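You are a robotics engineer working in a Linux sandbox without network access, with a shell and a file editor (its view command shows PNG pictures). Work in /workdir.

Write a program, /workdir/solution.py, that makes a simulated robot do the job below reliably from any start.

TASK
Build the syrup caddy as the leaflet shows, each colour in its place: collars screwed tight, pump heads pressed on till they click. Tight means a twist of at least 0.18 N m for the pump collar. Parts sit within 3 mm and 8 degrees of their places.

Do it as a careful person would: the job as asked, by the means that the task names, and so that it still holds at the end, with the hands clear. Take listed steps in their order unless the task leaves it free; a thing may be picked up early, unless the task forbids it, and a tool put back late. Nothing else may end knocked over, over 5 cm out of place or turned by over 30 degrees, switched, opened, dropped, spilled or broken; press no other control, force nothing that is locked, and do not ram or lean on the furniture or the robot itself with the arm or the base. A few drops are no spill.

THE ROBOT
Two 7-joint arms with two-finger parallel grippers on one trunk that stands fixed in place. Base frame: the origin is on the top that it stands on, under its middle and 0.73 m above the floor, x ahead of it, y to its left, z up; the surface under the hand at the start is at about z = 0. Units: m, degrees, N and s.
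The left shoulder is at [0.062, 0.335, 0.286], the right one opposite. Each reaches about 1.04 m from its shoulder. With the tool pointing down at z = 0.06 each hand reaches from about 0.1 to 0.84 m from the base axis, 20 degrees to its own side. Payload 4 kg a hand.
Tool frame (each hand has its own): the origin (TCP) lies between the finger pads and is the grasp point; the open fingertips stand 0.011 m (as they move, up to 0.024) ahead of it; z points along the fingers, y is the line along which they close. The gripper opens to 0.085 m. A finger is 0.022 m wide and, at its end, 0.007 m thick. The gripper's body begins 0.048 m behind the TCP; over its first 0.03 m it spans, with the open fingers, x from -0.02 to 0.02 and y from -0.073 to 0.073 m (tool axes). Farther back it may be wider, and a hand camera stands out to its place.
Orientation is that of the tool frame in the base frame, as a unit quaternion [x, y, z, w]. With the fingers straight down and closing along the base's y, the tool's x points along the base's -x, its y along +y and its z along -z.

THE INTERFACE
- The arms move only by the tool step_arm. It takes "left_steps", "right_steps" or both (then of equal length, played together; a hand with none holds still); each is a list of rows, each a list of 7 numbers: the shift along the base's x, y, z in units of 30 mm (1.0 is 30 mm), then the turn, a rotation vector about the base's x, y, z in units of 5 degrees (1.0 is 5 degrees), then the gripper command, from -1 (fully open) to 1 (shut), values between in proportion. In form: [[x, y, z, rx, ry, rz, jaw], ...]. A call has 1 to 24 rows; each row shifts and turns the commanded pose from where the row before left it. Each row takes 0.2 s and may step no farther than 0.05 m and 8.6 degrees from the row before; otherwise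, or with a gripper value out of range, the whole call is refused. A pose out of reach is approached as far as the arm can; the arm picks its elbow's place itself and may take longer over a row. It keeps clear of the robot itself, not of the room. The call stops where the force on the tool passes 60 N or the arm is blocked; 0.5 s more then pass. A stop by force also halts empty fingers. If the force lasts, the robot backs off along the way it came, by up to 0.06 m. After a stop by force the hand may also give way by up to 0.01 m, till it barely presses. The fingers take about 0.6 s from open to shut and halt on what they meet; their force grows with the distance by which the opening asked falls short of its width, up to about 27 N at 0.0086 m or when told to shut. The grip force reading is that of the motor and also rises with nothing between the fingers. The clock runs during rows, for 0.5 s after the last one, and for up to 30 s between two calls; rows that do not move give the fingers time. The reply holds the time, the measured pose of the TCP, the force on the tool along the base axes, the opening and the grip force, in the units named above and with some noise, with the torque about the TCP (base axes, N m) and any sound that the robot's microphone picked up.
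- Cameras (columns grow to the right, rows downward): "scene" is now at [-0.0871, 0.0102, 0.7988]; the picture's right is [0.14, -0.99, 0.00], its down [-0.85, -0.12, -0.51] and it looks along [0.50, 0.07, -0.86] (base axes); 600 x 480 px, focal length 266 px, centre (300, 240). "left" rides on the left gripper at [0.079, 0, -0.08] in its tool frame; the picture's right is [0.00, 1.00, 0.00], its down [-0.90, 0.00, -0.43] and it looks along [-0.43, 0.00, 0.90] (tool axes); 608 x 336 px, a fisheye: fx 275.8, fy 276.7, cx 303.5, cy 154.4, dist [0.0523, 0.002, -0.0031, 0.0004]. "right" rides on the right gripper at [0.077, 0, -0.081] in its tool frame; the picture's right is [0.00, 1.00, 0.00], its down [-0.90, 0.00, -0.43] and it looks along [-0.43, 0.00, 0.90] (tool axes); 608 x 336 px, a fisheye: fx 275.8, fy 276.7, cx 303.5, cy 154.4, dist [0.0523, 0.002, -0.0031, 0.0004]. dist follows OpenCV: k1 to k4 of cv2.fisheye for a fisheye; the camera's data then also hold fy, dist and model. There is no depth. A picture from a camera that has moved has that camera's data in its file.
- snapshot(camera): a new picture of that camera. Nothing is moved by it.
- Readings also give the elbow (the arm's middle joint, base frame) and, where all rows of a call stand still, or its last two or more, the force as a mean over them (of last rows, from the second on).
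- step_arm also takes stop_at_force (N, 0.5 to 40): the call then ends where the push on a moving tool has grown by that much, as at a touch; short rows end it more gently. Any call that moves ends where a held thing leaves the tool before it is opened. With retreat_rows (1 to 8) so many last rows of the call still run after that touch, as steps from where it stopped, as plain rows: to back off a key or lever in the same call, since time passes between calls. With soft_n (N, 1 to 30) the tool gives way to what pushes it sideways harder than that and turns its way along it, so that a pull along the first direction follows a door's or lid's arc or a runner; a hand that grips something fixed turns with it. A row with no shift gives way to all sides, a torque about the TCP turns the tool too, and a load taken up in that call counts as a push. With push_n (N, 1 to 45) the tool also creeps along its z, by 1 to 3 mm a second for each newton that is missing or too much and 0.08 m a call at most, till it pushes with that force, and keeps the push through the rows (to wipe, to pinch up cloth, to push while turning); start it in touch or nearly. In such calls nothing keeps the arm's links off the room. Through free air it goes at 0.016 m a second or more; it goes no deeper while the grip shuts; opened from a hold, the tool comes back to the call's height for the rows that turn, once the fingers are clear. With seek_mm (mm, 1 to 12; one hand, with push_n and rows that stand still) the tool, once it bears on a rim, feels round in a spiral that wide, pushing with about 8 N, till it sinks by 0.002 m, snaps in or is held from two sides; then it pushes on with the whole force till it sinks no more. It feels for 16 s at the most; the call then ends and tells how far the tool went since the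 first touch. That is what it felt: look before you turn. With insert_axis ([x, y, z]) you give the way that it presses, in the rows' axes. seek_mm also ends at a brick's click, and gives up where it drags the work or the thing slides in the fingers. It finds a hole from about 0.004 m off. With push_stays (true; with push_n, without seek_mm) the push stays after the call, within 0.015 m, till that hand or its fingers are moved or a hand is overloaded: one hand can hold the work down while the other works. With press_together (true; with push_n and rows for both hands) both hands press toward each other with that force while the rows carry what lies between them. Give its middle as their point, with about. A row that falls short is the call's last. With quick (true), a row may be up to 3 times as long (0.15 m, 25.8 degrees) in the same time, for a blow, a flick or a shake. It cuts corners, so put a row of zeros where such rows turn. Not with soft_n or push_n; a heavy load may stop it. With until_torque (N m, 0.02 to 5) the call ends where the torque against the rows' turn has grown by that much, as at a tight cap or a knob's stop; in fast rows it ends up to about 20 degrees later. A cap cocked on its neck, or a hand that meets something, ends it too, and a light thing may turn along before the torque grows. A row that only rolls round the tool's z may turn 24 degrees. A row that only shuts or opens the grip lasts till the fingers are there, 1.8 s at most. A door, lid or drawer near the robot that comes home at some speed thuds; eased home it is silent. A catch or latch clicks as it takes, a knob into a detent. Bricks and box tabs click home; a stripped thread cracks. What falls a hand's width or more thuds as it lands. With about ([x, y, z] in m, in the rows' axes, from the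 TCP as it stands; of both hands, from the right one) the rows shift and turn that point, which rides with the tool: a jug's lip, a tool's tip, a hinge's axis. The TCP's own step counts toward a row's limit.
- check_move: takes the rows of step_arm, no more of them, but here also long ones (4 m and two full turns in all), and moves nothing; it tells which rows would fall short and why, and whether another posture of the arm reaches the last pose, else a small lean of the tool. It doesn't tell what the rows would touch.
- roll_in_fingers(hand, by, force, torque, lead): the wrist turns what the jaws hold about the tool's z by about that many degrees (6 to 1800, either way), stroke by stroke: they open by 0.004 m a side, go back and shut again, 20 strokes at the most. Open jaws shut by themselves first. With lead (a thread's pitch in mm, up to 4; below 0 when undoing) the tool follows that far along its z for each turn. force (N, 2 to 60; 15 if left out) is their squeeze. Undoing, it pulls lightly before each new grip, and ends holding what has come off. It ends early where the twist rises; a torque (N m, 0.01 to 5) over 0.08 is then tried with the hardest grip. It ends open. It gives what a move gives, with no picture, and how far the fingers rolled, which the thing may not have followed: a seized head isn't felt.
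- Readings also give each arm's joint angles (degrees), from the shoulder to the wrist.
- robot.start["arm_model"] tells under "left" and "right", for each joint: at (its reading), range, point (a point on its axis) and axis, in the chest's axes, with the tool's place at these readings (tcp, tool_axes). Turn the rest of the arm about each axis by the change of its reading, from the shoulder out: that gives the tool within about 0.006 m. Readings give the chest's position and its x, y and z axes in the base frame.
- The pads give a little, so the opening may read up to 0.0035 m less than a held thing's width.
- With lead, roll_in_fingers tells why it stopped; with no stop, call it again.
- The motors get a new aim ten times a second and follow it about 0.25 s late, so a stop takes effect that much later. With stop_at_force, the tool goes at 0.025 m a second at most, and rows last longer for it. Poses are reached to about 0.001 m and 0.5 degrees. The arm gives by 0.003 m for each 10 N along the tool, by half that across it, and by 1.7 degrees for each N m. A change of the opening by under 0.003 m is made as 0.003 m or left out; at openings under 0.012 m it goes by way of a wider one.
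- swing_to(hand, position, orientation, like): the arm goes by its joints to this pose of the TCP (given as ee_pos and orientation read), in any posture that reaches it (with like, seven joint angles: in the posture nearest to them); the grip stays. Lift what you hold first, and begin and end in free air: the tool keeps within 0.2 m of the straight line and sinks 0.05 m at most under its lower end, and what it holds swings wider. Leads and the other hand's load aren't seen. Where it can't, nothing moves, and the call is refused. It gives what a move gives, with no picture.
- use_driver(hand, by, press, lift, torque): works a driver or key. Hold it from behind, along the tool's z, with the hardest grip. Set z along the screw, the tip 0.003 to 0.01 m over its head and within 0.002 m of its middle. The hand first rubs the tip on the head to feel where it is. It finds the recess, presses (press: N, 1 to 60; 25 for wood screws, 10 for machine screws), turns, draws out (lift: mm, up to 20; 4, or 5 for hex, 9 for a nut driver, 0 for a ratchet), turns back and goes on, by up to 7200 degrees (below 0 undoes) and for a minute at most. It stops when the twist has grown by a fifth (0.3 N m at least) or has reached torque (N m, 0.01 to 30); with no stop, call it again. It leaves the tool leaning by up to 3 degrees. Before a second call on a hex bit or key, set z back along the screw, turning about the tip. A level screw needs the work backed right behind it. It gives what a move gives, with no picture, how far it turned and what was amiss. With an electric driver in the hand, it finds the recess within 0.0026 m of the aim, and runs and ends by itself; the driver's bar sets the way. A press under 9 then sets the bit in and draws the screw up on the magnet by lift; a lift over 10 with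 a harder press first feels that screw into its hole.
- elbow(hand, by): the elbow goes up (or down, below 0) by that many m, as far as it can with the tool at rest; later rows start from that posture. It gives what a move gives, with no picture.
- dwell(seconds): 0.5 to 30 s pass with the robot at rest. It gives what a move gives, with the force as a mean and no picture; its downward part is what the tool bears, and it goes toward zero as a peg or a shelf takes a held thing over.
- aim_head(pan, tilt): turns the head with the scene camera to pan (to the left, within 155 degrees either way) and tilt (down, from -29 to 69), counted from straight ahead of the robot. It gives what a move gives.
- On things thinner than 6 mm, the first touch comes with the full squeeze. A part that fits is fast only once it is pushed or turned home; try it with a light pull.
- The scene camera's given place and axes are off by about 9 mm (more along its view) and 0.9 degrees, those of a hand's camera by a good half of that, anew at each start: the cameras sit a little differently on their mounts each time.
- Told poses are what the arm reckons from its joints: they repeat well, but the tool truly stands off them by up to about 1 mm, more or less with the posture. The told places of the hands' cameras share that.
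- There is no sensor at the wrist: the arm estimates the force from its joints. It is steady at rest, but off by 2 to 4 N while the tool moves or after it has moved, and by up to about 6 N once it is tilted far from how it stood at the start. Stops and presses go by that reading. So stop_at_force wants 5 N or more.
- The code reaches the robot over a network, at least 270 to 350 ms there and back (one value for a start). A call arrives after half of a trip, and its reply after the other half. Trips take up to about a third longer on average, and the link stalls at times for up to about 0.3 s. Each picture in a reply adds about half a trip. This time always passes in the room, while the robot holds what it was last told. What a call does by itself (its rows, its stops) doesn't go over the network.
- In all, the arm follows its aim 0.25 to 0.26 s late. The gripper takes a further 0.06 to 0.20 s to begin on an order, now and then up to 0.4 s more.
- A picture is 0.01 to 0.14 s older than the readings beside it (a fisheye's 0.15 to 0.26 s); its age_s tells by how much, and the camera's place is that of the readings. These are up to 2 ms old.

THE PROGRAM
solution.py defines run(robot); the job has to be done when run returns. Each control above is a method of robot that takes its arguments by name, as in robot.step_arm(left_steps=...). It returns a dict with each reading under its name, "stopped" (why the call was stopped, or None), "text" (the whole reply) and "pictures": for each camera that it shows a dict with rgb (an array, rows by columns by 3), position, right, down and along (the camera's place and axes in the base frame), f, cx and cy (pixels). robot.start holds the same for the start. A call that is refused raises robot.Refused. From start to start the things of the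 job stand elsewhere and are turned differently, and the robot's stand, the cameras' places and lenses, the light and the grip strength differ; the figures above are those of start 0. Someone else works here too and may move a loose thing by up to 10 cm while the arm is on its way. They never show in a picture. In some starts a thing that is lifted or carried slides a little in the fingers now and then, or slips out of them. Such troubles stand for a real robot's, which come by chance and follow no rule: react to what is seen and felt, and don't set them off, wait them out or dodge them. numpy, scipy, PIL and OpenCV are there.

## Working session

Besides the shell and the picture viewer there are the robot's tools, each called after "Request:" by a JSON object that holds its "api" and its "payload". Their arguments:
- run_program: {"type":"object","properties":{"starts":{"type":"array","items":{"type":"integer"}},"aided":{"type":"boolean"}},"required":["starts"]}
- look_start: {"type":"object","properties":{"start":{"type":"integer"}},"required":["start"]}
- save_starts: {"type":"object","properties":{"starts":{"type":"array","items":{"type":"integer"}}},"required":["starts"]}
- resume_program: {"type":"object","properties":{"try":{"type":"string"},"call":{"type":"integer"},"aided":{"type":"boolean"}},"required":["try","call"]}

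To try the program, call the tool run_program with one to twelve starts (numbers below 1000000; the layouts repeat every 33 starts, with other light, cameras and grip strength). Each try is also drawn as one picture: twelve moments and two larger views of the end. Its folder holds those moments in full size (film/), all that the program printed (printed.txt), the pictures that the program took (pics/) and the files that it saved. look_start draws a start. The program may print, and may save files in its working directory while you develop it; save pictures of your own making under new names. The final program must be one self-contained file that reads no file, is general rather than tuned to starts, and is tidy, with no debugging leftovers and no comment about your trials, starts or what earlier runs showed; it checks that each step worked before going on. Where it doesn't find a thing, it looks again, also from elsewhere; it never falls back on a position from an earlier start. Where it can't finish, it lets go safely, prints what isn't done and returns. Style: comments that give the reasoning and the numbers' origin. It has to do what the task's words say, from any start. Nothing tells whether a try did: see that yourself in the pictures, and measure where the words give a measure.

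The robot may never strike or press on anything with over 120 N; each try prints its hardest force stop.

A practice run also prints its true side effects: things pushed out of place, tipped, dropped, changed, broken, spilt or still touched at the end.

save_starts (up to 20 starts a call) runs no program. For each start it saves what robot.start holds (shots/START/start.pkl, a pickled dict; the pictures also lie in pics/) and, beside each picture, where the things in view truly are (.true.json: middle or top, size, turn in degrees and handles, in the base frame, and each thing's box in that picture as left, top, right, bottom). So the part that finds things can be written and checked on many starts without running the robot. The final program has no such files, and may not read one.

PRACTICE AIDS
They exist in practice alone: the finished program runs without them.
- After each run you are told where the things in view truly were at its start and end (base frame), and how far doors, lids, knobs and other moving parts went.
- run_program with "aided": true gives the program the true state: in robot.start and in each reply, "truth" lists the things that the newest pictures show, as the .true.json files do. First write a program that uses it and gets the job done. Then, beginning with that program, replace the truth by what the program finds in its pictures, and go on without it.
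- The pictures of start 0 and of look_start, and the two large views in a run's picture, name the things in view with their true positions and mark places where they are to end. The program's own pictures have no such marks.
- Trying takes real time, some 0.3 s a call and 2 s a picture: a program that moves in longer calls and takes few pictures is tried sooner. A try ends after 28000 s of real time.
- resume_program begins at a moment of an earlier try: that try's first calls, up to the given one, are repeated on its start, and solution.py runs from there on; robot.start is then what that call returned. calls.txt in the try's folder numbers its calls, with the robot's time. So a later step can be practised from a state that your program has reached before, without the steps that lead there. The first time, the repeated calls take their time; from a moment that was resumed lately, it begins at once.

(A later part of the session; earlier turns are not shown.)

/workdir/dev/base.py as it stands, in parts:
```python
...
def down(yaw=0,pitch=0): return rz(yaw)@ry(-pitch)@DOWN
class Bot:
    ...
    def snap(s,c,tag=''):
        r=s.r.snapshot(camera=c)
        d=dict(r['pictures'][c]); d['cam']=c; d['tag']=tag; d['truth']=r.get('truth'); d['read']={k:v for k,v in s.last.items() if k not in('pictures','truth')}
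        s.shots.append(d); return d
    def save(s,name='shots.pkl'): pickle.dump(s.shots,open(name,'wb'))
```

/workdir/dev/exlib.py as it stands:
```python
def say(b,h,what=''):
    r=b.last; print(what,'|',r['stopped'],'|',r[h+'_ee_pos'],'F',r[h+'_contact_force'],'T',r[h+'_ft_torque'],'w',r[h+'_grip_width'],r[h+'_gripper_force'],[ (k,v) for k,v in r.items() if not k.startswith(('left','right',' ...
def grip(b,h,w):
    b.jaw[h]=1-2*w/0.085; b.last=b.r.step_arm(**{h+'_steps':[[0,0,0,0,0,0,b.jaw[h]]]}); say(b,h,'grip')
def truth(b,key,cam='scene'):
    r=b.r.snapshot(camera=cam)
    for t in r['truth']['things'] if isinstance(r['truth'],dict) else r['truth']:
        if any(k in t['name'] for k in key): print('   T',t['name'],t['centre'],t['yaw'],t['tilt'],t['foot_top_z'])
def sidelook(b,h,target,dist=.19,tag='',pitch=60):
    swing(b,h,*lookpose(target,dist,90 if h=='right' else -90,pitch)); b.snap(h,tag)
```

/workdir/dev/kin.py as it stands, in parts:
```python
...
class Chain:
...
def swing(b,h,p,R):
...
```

View /workdir/tmp/a.png

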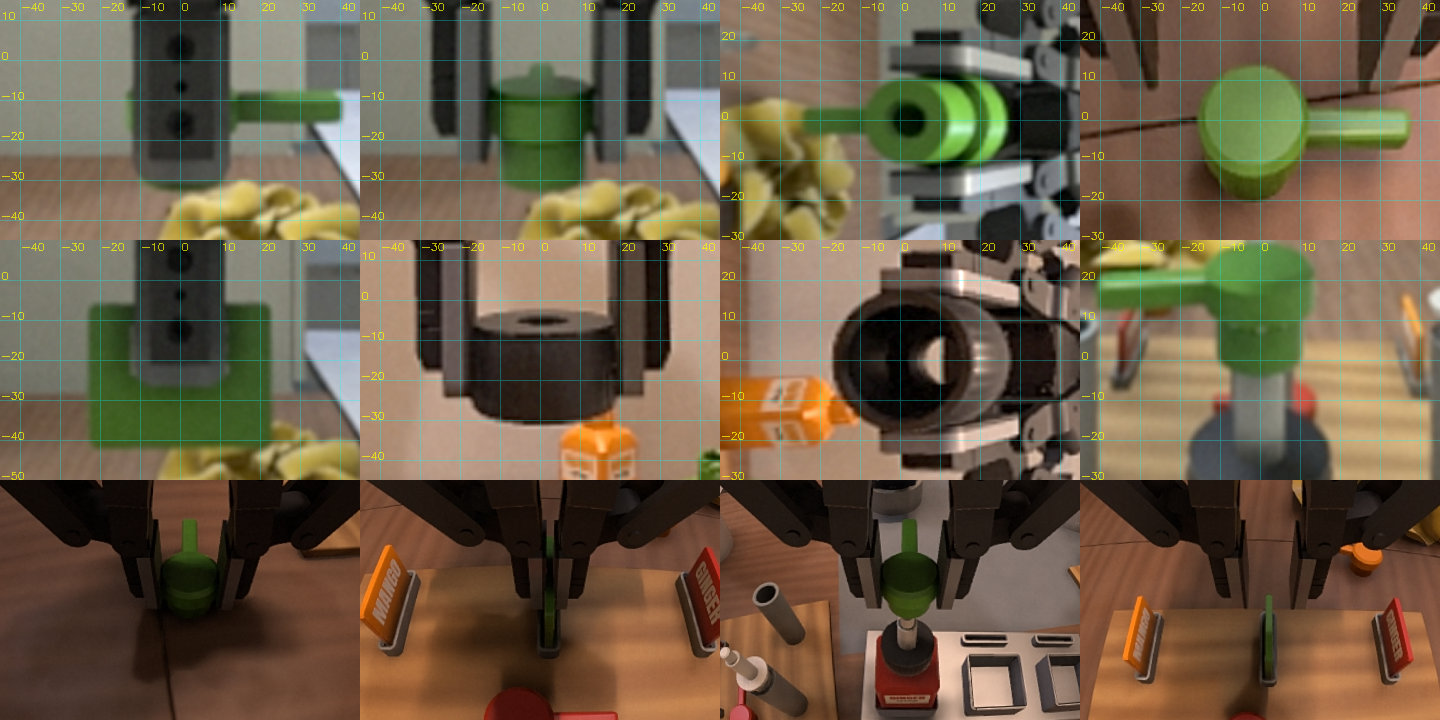

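```bash
cd /workdir; cat > dev/ex5.py <<'E'
SURVEY=[(.40,.10,.27,0,0),(.45,.00,.26,55,10),(.42,.29,.30,10,0),(.33,.22,.29,95,0),(.36,.30,.29,170,0),(.30,.08,.27,-170,0),(.42,.20,.27,-65,5),(.33,.03,.23,-15,-12),(.42,.06,.24,-10,22)]
def run(robot):
    b=Bot(robot); b.ch={h:Chain(robot.start,h) for h in('left','right')}
    swing(b,'right',[.36,-.34,.34],down(-60))
    for h,sg in(('left',1),('right',-1)):
        for i in (8,0,7,2,1,3,4,5,6):
            x,y,z,yaw,pit=SURVEY[i]
            swing(b,h,[x,sg*y,z],down(sg*yaw,pit)); b.snap(h,'survey%d'%i)
        swing(b,h,[.36,sg*.30,.34],down(-sg*90))
    b.save()
E
cat dev/base.py dev/kin.py dev/exlib.py dev/ex5.py > solution.py
```

```text
(no output)
```

Request:
{"api": "run_program", "payload": {"starts": [1,4,20,29], "aided": true}}

```text
start 1: the program ran to its end; ended at 94 s after 39 calls; force stops 0; side effects: none; picture: runs/008_start1/film.png
truly, at the start (base frame, m): syrup caddy middle [0.38, -0.05, 0.023], turned -90.0 degrees; lime pump bottle middle [0.487, 0.086, 0.053], turned -148.0 degrees; syrup pump middle [0.289, -0.261, 0.078], turned -92.0 degrees; lime name plate middle [0.37, -0.383, 0.027], turned -92.0 degrees; mango pump bottle middle [0.558, 0.357, 0.026], turned 96.0 degrees; syrup pump middle [0.375, -0.265, 0.078], turned -92.0 degrees; mango name plate middle [0.456, -0.386, 0.027], turned -92.0 degrees; ginger pump bottle middle [0.168, 0.224, 0.026], turned 101.0 degrees; syrup pump middle [0.461, -0.268, 0.078], turned -92.0 degrees; ginger name plate middle [0.284, -0.38, 0.027], turned -92.0 degrees; pump collar middle [0.219, 0.023, 0.011], turned 45.0 degrees; pump head middle [0.498, -0.09, 0.012], turned 153.0 degrees; pump collar middle [0.355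, 0.144, 0.016], turned -32.0 degrees; pump head middle [0.612, -0.308, 0.012], turned 13.0 degrees; pump collar middle [0.431, 0.309, 0.02], turned -174.0 degrees; pump head middle [0.372, -0.321, 0.021], turned -92.0 degrees
truly, at the end (base frame, m): syrup caddy middle [0.38, -0.05, 0.023], turned -90.0 degrees; lime pump bottle middle [0.487, 0.086, 0.053], turned -148.0 degrees; syrup pump middle [0.289, -0.261, 0.078], turned -92.0 degrees; lime name plate middle [0.37, -0.383, 0.027], turned -92.0 degrees; mango pump bottle middle [0.558, 0.357, 0.026], turned 96.0 degrees; syrup pump middle [0.375, -0.265, 0.078], turned -92.0 degrees; mango name plate middle [0.456, -0.386, 0.027], turned -92.0 degrees; ginger pump bottle middle [0.168, 0.224, 0.026], turned 101.0 degrees; syrup pump middle [0.461, -0.268, 0.078], turned -92.0 degrees; ginger name plate middle [0.284, -0.38, 0.027], turned -92.0 degrees; pump collar middle [0.219, 0.023, 0.011], turned 45.0 degrees; pump head middle [0.498, -0.09, 0.012], turned 153.0 degrees; pump collar middle [0.355, 0.144, 0.016], turned -32.0 degrees; pump head middle [0.612, -0.308, 0.012], turned 13.0 degrees; pump collar middle [0.431, 0.309, 0.02], turned -174.0 degrees; pump head middle [0.372, -0.321, 0.021], turned -92.0 degrees
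.] err [-0.2  0.3  0.1] 0.42 fkerr [ 0.1 -0.2  0.1] None
swing left [ True] dt 4.7 real 1.1 maxdq 58.0 [  5.   1.  -0. 109.  -0.  70.   5.] [ 14.   1.   9. 109.  -0.  70.   5.] err [0.2 0.1 0. ] 0.17 fkerr [-0.1  0.1  0.3] None
swing left [ True] dt 4.7 real 1.1 maxdq 61.0 [ 46.   8.   0. 105.  -0.  67. -56.] [ 44.   8.  -2. 105.   0.  67. -56.] err [0.2 0.1 0.1] 0.21 fkerr [0.  0.1 0.5] None
swing left [ True] dt 5.4 real 1.3 maxdq 72.0 [  17.   10.    1.  103.   -4.   64. -130.] [  19.   10.    3.  103.   -5.   64. -129.] err [0.1 0.3 0. ] 0.22 fkerr [-0.3  0.2 -0. ] None
swing left [ True] dt 3.4 real 0.9 maxdq 33.0 [  6.  -1.   1. 102.   0.  80. -95.] [ 12.  -1.   6. 102.  -0.  79. -96.] err [-0.4 -0.1 -0.2] 0.44 fkerr [ 0.1 -0.1  0.6] None
swing right [ True] dt 3.1 real 0.9 maxdq 39.0 [ 44.  12.  -1. 111.  20.  41. 131.] [ 45.  12.  -0. 111.  19.  41. 132.] err [0.2 0.  0.1] 0.14 fkerr [-0.4 -0.5 -0.1] None
swing right [ True] dt 3.1 real 0.9 maxdq 28.0 [ 33.  16.  -1.  95.   0.  69. 146.] [ 33.  16.  -1.  95.   0.  69. 146.] err [-0.2  0.  -0.1] 0.28 fkerr [-0.  -0.1 -0.1] None
swing right [ True] dt 2.2 real 0.5 maxdq 9.0 [ 43.  25.  -1.  91.  -6.  75. 153.] [ 41.  25.  -4.  91.  -4.  75. 152.] err [-0.9  0.6 -0.1] 0.17 fkerr [ 0.3 -0.6  0.2] None
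swing right [ True] dt 3.2 real 0.9 maxdq 36.0 [  5.   9.  -1.  99.   0.  73. 164.] [  5.   8.  -1.  99.  -0.  73. 164.] err [ 0.2 -0.2  0.5] 0.44 fkerr [-0.4  0.3 -0.2] None
swing right [ True] dt 6.1 real 1.7 maxdq 87.0 [46. 31. -0. 74. 10. 77. 76.] [47. 31.  1. 74.  9. 77. 77.] err [ 0.  -0.3 -0.5] 0.25 fkerr [-0.4 -0.1  0. ] None
swing right [ True] dt 3.2 real 0.9 maxdq 36.0 [ 22.  -0.  -0. 110.   0.  70.  63.] [ 24.  -1.   2. 111.   0.  70.  63.] err [ 0.2 -0.1  0.2] 0.35 fkerr [-0.5 -0.6 -0.1] None
swing right [ True] dt 4.7 real 1.2 maxdq 58.0 [  5.   1.  -0. 109.   0.  70.   5.] [ 15.   1.  10. 109.  -0.  70.   5.] err [-0.1 -0.3 -0.2] 0.13 fkerr [-0.3 -0.4 -0.1] None
swing right [ True] dt 4.7 real 1.1 maxdq 61.0 [ 46.   8.   0. 105.  -0.  67. -56.] [ 44.   8.  -2. 105.   1.  67. -56.] err [ 0.   0.1 -0.6] 0.5 fkerr [ 0.2 -0.1  0.4] None
swing right [ True] dt 5.3 real 1.4 maxdq 73.0 [  17.   10.    1.  103.   -4.   64. -130.] [  20.   10.    4.  103.   -5.   64. -129.] err [-0.1  0.3 -0.1] 0.19 fkerr [-0.   0.1 -0.1] None
swing right [ True] dt 3.4 real 0.9 maxdq 34.0 [  6.  -1.   1. 101.   0.  80. -95.] [ 12.  -1.   7. 102.   0.  80. -96.] err [ 0.  -0.7  0.1] 0.16 fkerr [-0.  -0.2  0.2] None

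start 4: the program ran to its end; ended at 93 s after 39 calls; force stops 0; side effects: none; picture: runs/008_start4/film.png
truly, at the start (base frame, m): syrup caddy middle [0.352, -0.049, 0.023], turned -86.0 degrees; lime pump bottle middle [0.411, 0.202, 0.062], turned -157.0 degrees; syrup pump middle [0.258, -0.255, 0.078], turned -92.0 degrees; lime name plate middle [0.341, -0.377, 0.027], turned -92.0 degrees; mango pump bottle middle [0.386, 0.386, 0.053], turned -62.0 degrees; syrup pump middle [0.344, -0.258, 0.078], turned -92.0 degrees; mango name plate middle [0.427, -0.379, 0.027], turned -92.0 degrees; ginger pump bottle middle [0.178, 0.321, 0.059], turned -50.0 degrees; syrup pump middle [0.43, -0.26, 0.078], turned -92.0 degrees; ginger name plate middle [0.255, -0.374, 0.027], turned -92.0 degrees; pump collar middle [0.235, -0.021, 0.011], turned 1.0 degrees; pump head middle [0.172, -0.44, 0.012], turned -140.0 degrees; pump collar middle [0.222, 0.4, 0.011], turned 73.0 degrees; pump head middle [0.319, -0.465, 0.012], turned 176.0 degrees; pump collar middle [0.51, 0.289, 0.011], turned 128.0 degrees; pump head middle [0.342, -0.315, 0.021], turned -92.0 degrees
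truly, at the end (base frame, m): syrup caddy middle [0.352, -0.049, 0.023], turned -86.0 degrees; lime pump bottle middle [0.411, 0.202, 0.062], turned -157.0 degrees; syrup pump middle [0.258, -0.255, 0.078], turned -92.0 degrees; lime name plate middle [0.341, -0.377, 0.027], turned -92.0 degrees; mango pump bottle middle [0.386, 0.386, 0.053], turned -62.0 degrees; syrup pump middle [0.344, -0.258, 0.078], turned -92.0 degrees; mango name plate middle [0.427, -0.379, 0.027], turned -92.0 degrees; ginger pump bottle middle [0.178, 0.321, 0.059], turned -50.0 degrees; syrup pump middle [0.43, -0.26, 0.078], turned -92.0 degrees; ginger name plate middle [0.255, -0.374, 0.027], turned -92.0 degrees; pump collar middle [0.235, -0.021, 0.011], turned 1.0 degrees; pump head middle [0.172, -0.44, 0.012], turned -140.0 degrees; pump collar middle [0.222, 0.4, 0.011], turned 73.0 degrees; pump head middle [0.319, -0.465, 0.012], turned 176.0 degrees; pump collar middle [0.51, 0.289, 0.011], turned 128.0 degrees; pump head middle [0.342, -0.315, 0.021], turned -92.0 degrees
.4  0.2] 0.13 fkerr [ 0.2  0.  -0.1] None
swing left [ True] dt 4.9 real 1.1 maxdq 58.0 [  5.   1.  -0. 109.   0.  70.   5.] [ 18.   0.  12. 110.  -0.  70.   5.] err [ 0.2  0.3 -0.4] 0.12 fkerr [-0.1 -0.6  0.6] None
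swing left [ True] dt 4.7 real 1.2 maxdq 61.0 [ 46.   8.   0. 105.  -0.  67. -56.] [ 45.   8.  -1. 105.   0.  67. -56.] err [ 0.  -0.2 -0.6] 0.1 fkerr [ 0.1 -0.1 -0. ] None
swing left [ True] dt 5.3 real 1.4 maxdq 73.0 [  17.   10.    1.  103.   -4.   64. -130.] [  17.   10.    1.  102.   -4.   64. -130.] err [ 0.3  0.4 -0.3] 0.29 fkerr [-0.1 -0.3  0.5] None
swing left [ True] dt 3.4 real 0.8 maxdq 34.0 [  6.  -1.   1. 102.   0.  80. -95.] [ 10.  -1.   4. 102.  -0.  80. -96.] err [-0.1  0.1 -0.1] 0.28 fkerr [ 0.3 -0.1 -0.1] None
swing right [ True] dt 3.6 real 1.1 maxdq 54.0 [ 44.  12.  -1. 111.  20.  41. 131.] [ 45.  12.  -0. 111.  20.  40. 132.] err [-0.4  0.  -0.4] 0.07 fkerr [-0.1 -0.5  0.3] None
swing right [ True] dt 3.1 real 0.9 maxdq 29.0 [ 33.  16.  -1.  95.   0.  69. 146.] [ 33.  16.  -1.  94.   0.  70. 146.] err [-0.3  0.2 -0.2] 0.16 fkerr [-0.1 -0.3 -0.5] None
swing right [ True] dt 2.1 real 0.6 maxdq 9.0 [ 43.  25.  -1.  91.  -6.  75. 153.] [ 41.  25.  -4.  91.  -4.  75. 152.] err [-0.7  1.1  0. ] 0.17 fkerr [-0.5 -0.2 -0.2] None
swing right [ True] dt 3.3 real 0.8 maxdq 36.0 [  5.   8.  -1.  99.   0.  73. 164.] [  5.   8.  -1.  99.   0.  73. 164.] err [-0.5 -0.5  0.2] 0.25 fkerr [-0.3  0.  -0.4] None
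swing right [ True] dt 6.0 real 1.6 maxdq 86.0 [46. 31. -0. 74. 10. 77. 76.] [47. 31.  1. 74. 10. 77. 77.] err [ 0.2 -0.5 -0.4] 0.29 fkerr [ 0.1 -0.1  0.6] None
swing right [ True] dt 3.3 real 0.9 maxdq 36.0 [ 22.  -1.  -0. 110.   0.  70.  63.] [ 24.  -1.   3. 111.  -0.  70.  64.] err [-0.3 -0.4  0. ] 0.33 fkerr [-0.2 -0.6  0.1] None
swing right [ True] dt 4.7 real 1.2 maxdq 58.0 [  5.   1.  -0. 109.   0.  70.   5.] [ 15.   0.  10. 110.  -0.  70.   5.] err [ 0.1 -0.1 -0.5] 0.24 fkerr [-0.6 -0.3  0.1] None
swing right [ True] dt 4.7 real 1.2 maxdq 61.0 [ 46.   8.   0. 105.  -0.  67. -56.] [ 45.   8.  -1. 105.   0.  67. -56.] err [-0.4  0.3 -0.4] 0.21 fkerr [ 0.3 -0.3  0.2] None
swing right [ True] dt 5.4 real 1.4 maxdq 73.0 [  17.   10.    1.  103.   -4.   64. -130.] [  18.   10.    1.  103.   -4.   64. -130.] err [-0.3 -0.2  0.3] 0.32 fkerr [-0.3 -0.3 -0.4] None
swing right [ True] dt 3.4 real 0.9 maxdq 34.0 [  6.  -1.   1. 101.   0.  80. -95.] [ 10.  -1.   5. 102.   0.  80. -96.] err [ 0.2 -0.4 -0.1] 0.14 fkerr [-0.6 -0.1  0.4] None

start 20: the program ran to its end; ended at 83 s after 39 calls; force stops 0; side effects: none; picture: runs/008_start20/film.png
truly, at the start (base frame, m): syrup caddy middle [0.392, 0.04, 0.023], turned -89.0 degrees; lime pump bottle middle [0.659, 0.328, 0.053], turned 133.0 degrees; syrup pump middle [0.3, -0.161, 0.078], turned -91.0 degrees; lime name plate middle [0.384, -0.282, 0.027], turned -91.0 degrees; mango pump bottle middle [0.188, 0.389, 0.053], turned -100.0 degrees; syrup pump middle [0.386, -0.163, 0.078], turned -91.0 degrees; mango name plate middle [0.47, -0.283, 0.027], turned -91.0 degrees; ginger pump bottle middle [0.595, 0.452, 0.053], turned 51.0 degrees; syrup pump middle [0.472, -0.164, 0.078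], turned -91.0 degrees; ginger name plate middle [0.298, -0.28, 0.027], turned -91.0 degrees; pump collar middle [0.273, 0.116, 0.011], turned 107.0 degrees; pump head middle [0.497, -0.07, 0.012], turned 82.0 degrees; pump collar middle [0.46, 0.27, 0.02], turned 19.0 degrees; pump head middle [0.579, -0.249, 0.012], turned 20.0 degrees; pump collar middle [0.503, 0.192, 0.011], turned 60.0 degrees; pump head middle [0.384, -0.22, 0.021], turned -91.0 degrees
truly, at the end (base frame, m): syrup caddy middle [0.392, 0.04, 0.023], turned -89.0 degrees; lime pump bottle middle [0.659, 0.328, 0.053], turned 133.0 degrees; syrup pump middle [0.3, -0.161, 0.078], turned -91.0 degrees; lime name plate middle [0.384, -0.282, 0.027], turned -91.0 degrees; mango pump bottle middle [0.188, 0.389, 0.053], turned -100.0 degrees; syrup pump middle [0.386, -0.163, 0.078], turned -91.0 degrees; mango name plate middle [0.47, -0.283, 0.027], turned -91.0 degrees; ginger pump bottle middle [0.595, 0.452, 0.053], turned 51.0 degrees; syrup pump middle [0.472, -0.164, 0.078], turned -91.0 degrees; ginger name plate middle [0.298, -0.28, 0.027], turned -91.0 degrees; pump collar middle [0.273, 0.116, 0.011], turned 107.0 degrees; pump head middle [0.497, -0.07, 0.012], turned 82.0 degrees; pump collar middle [0.46, 0.27, 0.02], turned 19.0 degrees; pump head middle [0.579, -0.249, 0.012], turned 20.0 degrees; pump collar middle [0.503, 0.192, 0.011], turned 60.0 degrees; pump head middle [0.384, -0.22, 0.021], turned -91.0 degrees
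.] err [-0.2  0.4  0.6] 0.17 fkerr [0.3 0.1 0. ] None
swing left [ True] dt 4.5 real 1.1 maxdq 58.0 [  5.   1.  -0. 109.   0.  70.   5.] [ 15.   1.   9. 109.  -0.  70.   5.] err [-0.4  0.2 -0.4] 0.29 fkerr [ 0.2 -0.6  0. ] None
swing left [ True] dt 4.6 real 1.3 maxdq 61.0 [ 46.   8.   0. 105.  -0.  67. -56.] [ 44.   8.  -3. 105.   1.  67. -56.] err [ 0.2 -0.4 -0.2] 0.42 fkerr [0.5 0.1 0.4] None
swing left [ True] dt 5.4 real 1.3 maxdq 74.0 [  17.   10.    1.  103.   -4.   64. -130.] [  18.   10.    2.  102.   -4.   64. -130.] err [ 0.   0.1 -0.1] 0.38 fkerr [0.6 0.2 0.3] None
swing left [ True] dt 3.4 real 0.8 maxdq 35.0 [  6.  -1.   1. 102.   0.  80. -95.] [ 10.  -1.   5. 102.   0.  80. -95.] err [-0.3  0.4  0.1] 0.2 fkerr [-0.  -0.1 -0.3] None
swing right [ True] dt 3.0 real 0.9 maxdq 39.0 [ 44.  12.  -1. 111.  20.  41. 131.] [ 44.  12.  -1. 111.  20.  41. 131.] err [0.  0.3 0.1] 0.18 fkerr [ 0.1 -0.2  0.1] None
swing right [ True] dt 3.1 real 0.7 maxdq 28.0 [ 33.  16.  -1.  95.   0.  69. 146.] [ 32.  16.  -2.  95.   1.  69. 146.] err [-0.1 -0.3 -0.4] 0.16 fkerr [ 0.1 -0.5 -0.3] None
swing right [ True] dt 2.0 real 0.5 maxdq 9.0 [ 43.  25.  -1.  91.  -6.  75. 153.] [ 41.  25.  -4.  91.  -4.  75. 152.] err [ 0.   0.2 -0.5] 0.46 fkerr [ 0.2 -0.3 -0. ] None
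swing right [ True] dt 3.2 real 0.8 maxdq 35.0 [  5.   8.  -1.  99.   0.  73. 164.] [  6.   8.  -0.  99.  -0.  73. 164.] err [ 0.1 -0.5  0. ] 0.27 fkerr [ 0.1  0.1 -0.5] None
swing right [ True] dt 6.0 real 1.5 maxdq 87.0 [46. 31. -0. 74. 10. 77. 76.] [46. 31. -0. 74. 10. 77. 77.] err [-0.5  0.2  0.2] 0.43 fkerr [ 0.  -0.3  0.3] None
swing right [ True] dt 3.2 real 0.9 maxdq 36.0 [ 22.  -1.  -0. 110.  -0.  70.  63.] [ 25.  -1.   4. 110.  -0.  70.  63.] err [ 0.1 -0.3  0.1] 0.17 fkerr [ 0.2  0.4 -0.1] None
swing right [ True] dt 4.6 real 1.2 maxdq 58.0 [  5.   1.  -0. 109.   0.  70.   5.] [ 16.   0.  11. 110.  -0.  70.   5.] err [ 0.1 -0.2 -0.4] 0.26 fkerr [-0.2  0.2 -0.1] None
swing right [ True] dt 4.6 real 1.2 maxdq 61.0 [ 46.   8.   0. 105.  -0.  67. -56.] [ 45.   8.  -2. 105.   0.  67. -56.] err [ 0.2  0.2 -0.5] 0.29 fkerr [ 0.2 -0.3 -0.4] None
swing right [ True] dt 5.3 real 1.4 maxdq 72.0 [  17.   10.    1.  103.   -4.   64. -130.] [  20.   10.    5.  103.   -5.   64. -129.] err [ 0.  -0.1  0. ] 0.22 fkerr [-0.3 -0.  -0.3] None
swing right [ True] dt 3.3 real 0.8 maxdq 33.0 [  6.  -1.   1. 102.   0.  80. -95.] [ 13.  -1.   8. 102.   0.  80. -96.] err [0.1 0.2 0. ] 0.16 fkerr [ 0.5 -0.4  0.2] None

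start 29: the program ran to its end; ended at 93 s after 39 calls; force stops 0; side effects: none; picture: runs/008_start29/film.png
truly, at the start (base frame, m): syrup caddy middle [0.393, 0.042, 0.023], turned -91.0 degrees; lime pump bottle middle [0.44, 0.329, 0.062], turned 144.0 degrees; syrup pump middle [0.295, -0.16, 0.078], turned -98.0 degrees; lime name plate middle [0.362, -0.291, 0.027], turned -98.0 degrees; mango pump bottle middle [0.431, 0.186, 0.053], turned -179.0 degrees; syrup pump middle [0.38, -0.173, 0.078], turned -98.0 degrees; mango name plate middle [0.447, -0.303, 0.027], turned -98.0 degrees; ginger pump bottle middle [0.315, 0.492, 0.053], turned -77.0 degrees; syrup pump middle [0.465, -0.186, 0.078], turned -98.0 degrees; ginger name plate middle [0.277, -0.278, 0.027], turned -98.0 degrees; pump collar middle [0.272, 0.309, 0.02], turned -174.0 degrees; pump head middle [0.631, -0.206, 0.012], turned 66.0 degrees; pump collar middle [0.513, 0.37, 0.02], turned -167.0 degrees; pump head middle [0.245, -0.223, 0.021], turned -168.0 degrees; pump collar middle [0.213, 0.418, 0.011], turned -63.0 degrees; pump head middle [0.37, -0.229, 0.021], turned -98.0 degrees
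truly, at the end (base frame, m): syrup caddy middle [0.393, 0.042, 0.023], turned -91.0 degrees; lime pump bottle middle [0.44, 0.329, 0.062], turned 144.0 degrees; syrup pump middle [0.295, -0.16, 0.078], turned -98.0 degrees; lime name plate middle [0.362, -0.291, 0.027], turned -98.0 degrees; mango pump bottle middle [0.431, 0.186, 0.053], turned -179.0 degrees; syrup pump middle [0.38, -0.173, 0.078], turned -98.0 degrees; mango name plate middle [0.447, -0.303, 0.027], turned -98.0 degrees; ginger pump bottle middle [0.315, 0.492, 0.053], turned -77.0 degrees; syrup pump middle [0.465, -0.186, 0.078], turned -98.0 degrees; ginger name plate middle [0.277, -0.278, 0.027], turned -98.0 degrees; pump collar middle [0.272, 0.309, 0.02], turned -174.0 degrees; pump head middle [0.631, -0.206, 0.012], turned 66.0 degrees; pump collar middle [0.513, 0.37, 0.02], turned -167.0 degrees; pump head middle [0.245, -0.223, 0.021], turned -168.0 degrees; pump collar middle [0.213, 0.418, 0.011], turned -63.0 degrees; pump head middle [0.37, -0.229, 0.021], turned -98.0 degrees
0.  63.] err [ 0.  -0.5 -0.1] 0.4 fkerr [ 0.1 -0.6  0.1] None
swing left [ True] dt 4.6 real 1.1 maxdq 59.0 [  5.   1.  -0. 109.   0.  70.   5.] [ 15.   0.   9. 109.  -0.  70.   5.] err [-0.3  0.1  0.1] 0.17 fkerr [ 0.1 -0.4 -0.1] None
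swing left [ True] dt 4.7 real 1.4 maxdq 61.0 [ 46.   8.   0. 105.  -0.  67. -56.] [ 45.   8.  -1. 105.   0.  67. -57.] err [ 0.5 -0.1  0.3] 0.38 fkerr [-0.6 -0.1 -0.2] None
swing left [ True] dt 5.4 real 1.3 maxdq 72.0 [  17.   10.    1.  103.   -4.   64. -130.] [  19.   10.    3.  103.   -5.   64. -129.] err [-0.3  0.2  0. ] 0.32 fkerr [-0.  -0.2 -0.3] None
swing left [ True] dt 3.4 real 0.9 maxdq 33.0 [  6.  -1.   1. 102.   0.  80. -95.] [ 12.  -2.   6. 102.   0.  79. -96.] err [-0.3 -0.2 -0.1] 0.49 fkerr [0.5 0.  0.2] None
swing right [ True] dt 3.0 real 0.9 maxdq 39.0 [ 44.  12.  -1. 111.  20.  41. 131.] [ 45.  12.  -0. 111.  19.  41. 132.] err [0.2 0.5 0.4] 0.25 fkerr [ 0.3 -0.7 -0.5] None
swing right [ True] dt 3.2 real 0.8 maxdq 28.0 [ 33.  16.  -1.  95.   0.  69. 146.] [ 33.  16.  -1.  95.   0.  69. 146.] err [-0.5 -0.1 -0.6] 0.11 fkerr [0.3 0.2 0.2] None
swing right [ True] dt 2.1 real 0.6 maxdq 9.0 [ 43.  25.  -1.  91.  -6.  75. 153.] [ 41.  25.  -4.  91.  -4.  75. 152.] err [-0.4  0.2  0.1] 0.16 fkerr [0.6 0.1 0. ] None
swing right [ True] dt 3.5 real 0.9 maxdq 35.0 [  5.   8.  -1.  99.   0.  73. 164.] [  6.   8.   0.  99.  -0.  73. 164.] err [ 0.  -0.4  0.3] 0.33 fkerr [0.2 0.6 0.3] None
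swing right [ True] dt 6.0 real 1.5 maxdq 87.0 [46. 31. -0. 74. 10. 77. 76.] [46. 31. -0. 74. 10. 77. 77.] err [ 0.3 -0.1  0.2] 0.34 fkerr [ 0.5 -0.5 -0.1] None
swing right [ True] dt 3.3 real 0.8 maxdq 36.0 [ 22.  -1.  -0. 110.  -0.  70.  63.] [ 24.  -1.   2. 110.  -0.  70.  63.] err [ 0.1 -0.2 -0.1] 0.28 fkerr [0.  0.2 0. ] None
swing right [ True] dt 4.6 real 1.2 maxdq 58.0 [  5.   1.  -0. 109.   0.  70.   5.] [ 15.   1.  10. 109.  -0.  70.   5.] err [-0.2  0.5 -0.1] 0.27 fkerr [-0.1 -0.2 -0.5] None
swing right [ True] dt 4.8 real 1.2 maxdq 61.0 [ 46.   8.   0. 105.  -0.  67. -56.] [ 44.   8.  -2. 105.   0.  67. -56.] err [-0.1 -0.2 -0.2] 0.16 fkerr [ 0.2 -0.5 -0.1] None
swing right [ True] dt 5.3 real 1.4 maxdq 73.0 [  17.   10.    1.  103.   -4.   64. -130.] [  19.   10.    3.  103.   -5.   64. -129.] err [ 0.  -0.4 -0.1] 0.25 fkerr [-0.5  0.5 -0.3] None
swing right [ True] dt 3.4 real 0.9 maxdq 33.0 [  6.  -1.   1. 101.   0.  80. -95.] [ 12.  -1.   6. 102.   0.  80. -96.] err [0.3 0.  0.3] 0.32 fkerr [-0.2  0.2  0.3] None
```

```bash
cd /workdir; ls runs; cut -c1-150 runs/008*/printed.txt | head -22
```

```text
003_start1
004_start0
005_start0
006_start0
007_start0
008_start1
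008_start20
008_start29
008_start4
swing right [ True] dt 13.9 real 3.3 maxdq 257.0 [ -3.  -1.  -1. 102.  -0.  80. 122.] [ 13.  -2.  15. 102.   1.  80. 121.] err [ 0.2  0.  -0.3] 0.25 f
swing left [ True] dt 4.2 real 1.1 maxdq 70.0 [ 44.  12.  -1. 111.  20.  41. 131.] [ 43.  12.  -2. 111.  20.  40. 131.] err [-0.3  0.2  0.1] 0.24 fker
swing left [ True] dt 3.2 real 0.9 maxdq 29.0 [ 33.  16.  -1.  95.   0.  69. 146.] [ 32.  16.  -3.  95.   1.  69. 145.] err [-0.1  0.4 -0.2] 0.34 fker
swing left [ True] dt 2.3 real 0.6 maxdq 9.0 [ 43.  25.  -1.  91.  -6.  75. 153.] [ 41.  25.  -4.  91.  -4.  75. 152.] err [-0.4  0.1  0.1] 0.28 fkerr
swing left [ True] dt 3.3 real 0.8 maxdq 34.0 [  5.   8.  -1.  99.   0.  73. 164.] [  7.   8.   1.  99.  -0.  73. 164.] err [-0.2  0.5  0.2] 0.17 fker
swing left [ True] dt 6.1 real 1.5 maxdq 87.0 [46. 31. -0. 74. 10. 77. 76.] [46. 31.  1. 75. 10. 77. 77.] err [-0.4  0.1 -0.5] 0.28 fkerr [-0.5  0.  -
swing left [ True] dt 3.4 real 0.8 maxdq 36.0 [ 22.  -1.  -0. 110.  -0.  70.  63.] [ 23.  -1.   1. 111.   0.  70.  63.] err [-0.2  0.3  0.1] 0.42 fker
swing left [ True] dt 4.7 real 1.1 maxdq 58.0 [  5.   1.  -0. 109.  -0.  70.   5.] [ 14.   1.   9. 109.  -0.  70.   5.] err [0.2 0.1 0. ] 0.17 fkerr [
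swing left [ True] dt 4.7 real 1.1 maxdq 61.0 [ 46.   8.   0. 105.  -0.  67. -56.] [ 44.   8.  -2. 105.   0.  67. -56.] err [0.2 0.1 0.1] 0.21 fkerr [
swing left [ True] dt 5.4 real 1.3 maxdq 72.0 [  17.   10.    1.  103.   -4.   64. -130.] [  19.   10.    3.  103.   -5.   64. -129.] err [0.1 0.3 0. 
swing left [ True] dt 3.4 real 0.9 maxdq 33.0 [  6.  -1.   1. 102.   0.  80. -95.] [ 12.  -1.   6. 102.  -0.  79. -96.] err [-0.4 -0.1 -0.2] 0.44 fker
swing right [ True] dt 3.1 real 0.9 maxdq 39.0 [ 44.  12.  -1. 111.  20.  41. 131.] [ 45.  12.  -0. 111.  19.  41. 132.] err [0.2 0.  0.1] 0.14 fkerr 
swing right [ True] dt 3.1 real 0.9 maxdq 28.0 [ 33.  16.  -1.  95.   0.  69. 146.] [ 33.  16.  -1.  95.   0.  69. 146.] err [-0.2  0.  -0.1] 0.28 fke
swing right [ True] dt 2.2 real 0.5 maxdq 9.0 [ 43.  25.  -1.  91.  -6.  75. 153.] [ 41.  25.  -4.  91.  -4.  75. 152.] err [-0.9  0.6 -0.1] 0.17 fker
swing right [ True] dt 3.2 real 0.9 maxdq 36.0 [  5.   9.  -1.  99.   0.  73. 164.] [  5.   8.  -1.  99.  -0.  73. 164.] err [ 0.2 -0.2  0.5] 0.44 fke
swing right [ True] dt 6.1 real 1.7 maxdq 87.0 [46. 31. -0. 74. 10. 77. 76.] [47. 31.  1. 74.  9. 77. 77.] err [ 0.  -0.3 -0.5] 0.25 fkerr [-0.4 -0.1 
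swing right [ True] dt 3.2 real 0.9 maxdq 36.0 [ 22.  -0.  -0. 110.   0.  70.  63.] [ 24.  -1.   2. 111.   0.  70.  63.] err [ 0.2 -0.1  0.2] 0.35 fke
swing right [ True] dt 4.7 real 1.2 maxdq 58.0 [  5.   1.  -0. 109.   0.  70.   5.] [ 15.   1.  10. 109.  -0.  70.   5.] err [-0.1 -0.3 -0.2] 0.13 fke
swing right [ True] dt 4.7 real 1.1 maxdq 61.0 [ 46.   8.   0. 105.  -0.  67. -56.] [ 44.   8.  -2. 105.   1.  67. -56.] err [ 0.   0.1 -0.6] 0.5 fker
swing right [ True] dt 5.3 real 1.4 maxdq 73.0 [  17.   10.    1.  103.   -4.   64. -130.] [  20.   10.    4.  103.   -5.   64. -129.] err [-0.1  0.3 
swing right [ True] dt 3.4 real 0.9 maxdq 34.0 [  6.  -1.   1. 101.   0.  80. -95.] [ 12.  -1.   7. 102.   0.  80. -96.] err [ 0.  -0.7  0.1] 0.16 fke
swing right [ True] dt 5.9 real 1.7 maxdq 103.0 [ -3.  -1.  -1. 102.  -0.  80. 122.] [  7.  -2.   9. 102.   0.  80. 122.] err [ 0.1 -0.5  0. ] 0.11 fk
```

```bash
cd /workdir
cat > dev/quiet.py <<'E'
import builtins
_log=open('log.txt','w')
def print(*a,**k): builtins.print(*a,**k,file=_log,flush=True)
E
cat dev/base.py dev/quiet.py dev/kin.py dev/exlib.py dev/ex5.py > solution.py
```

```text
(no output)
```

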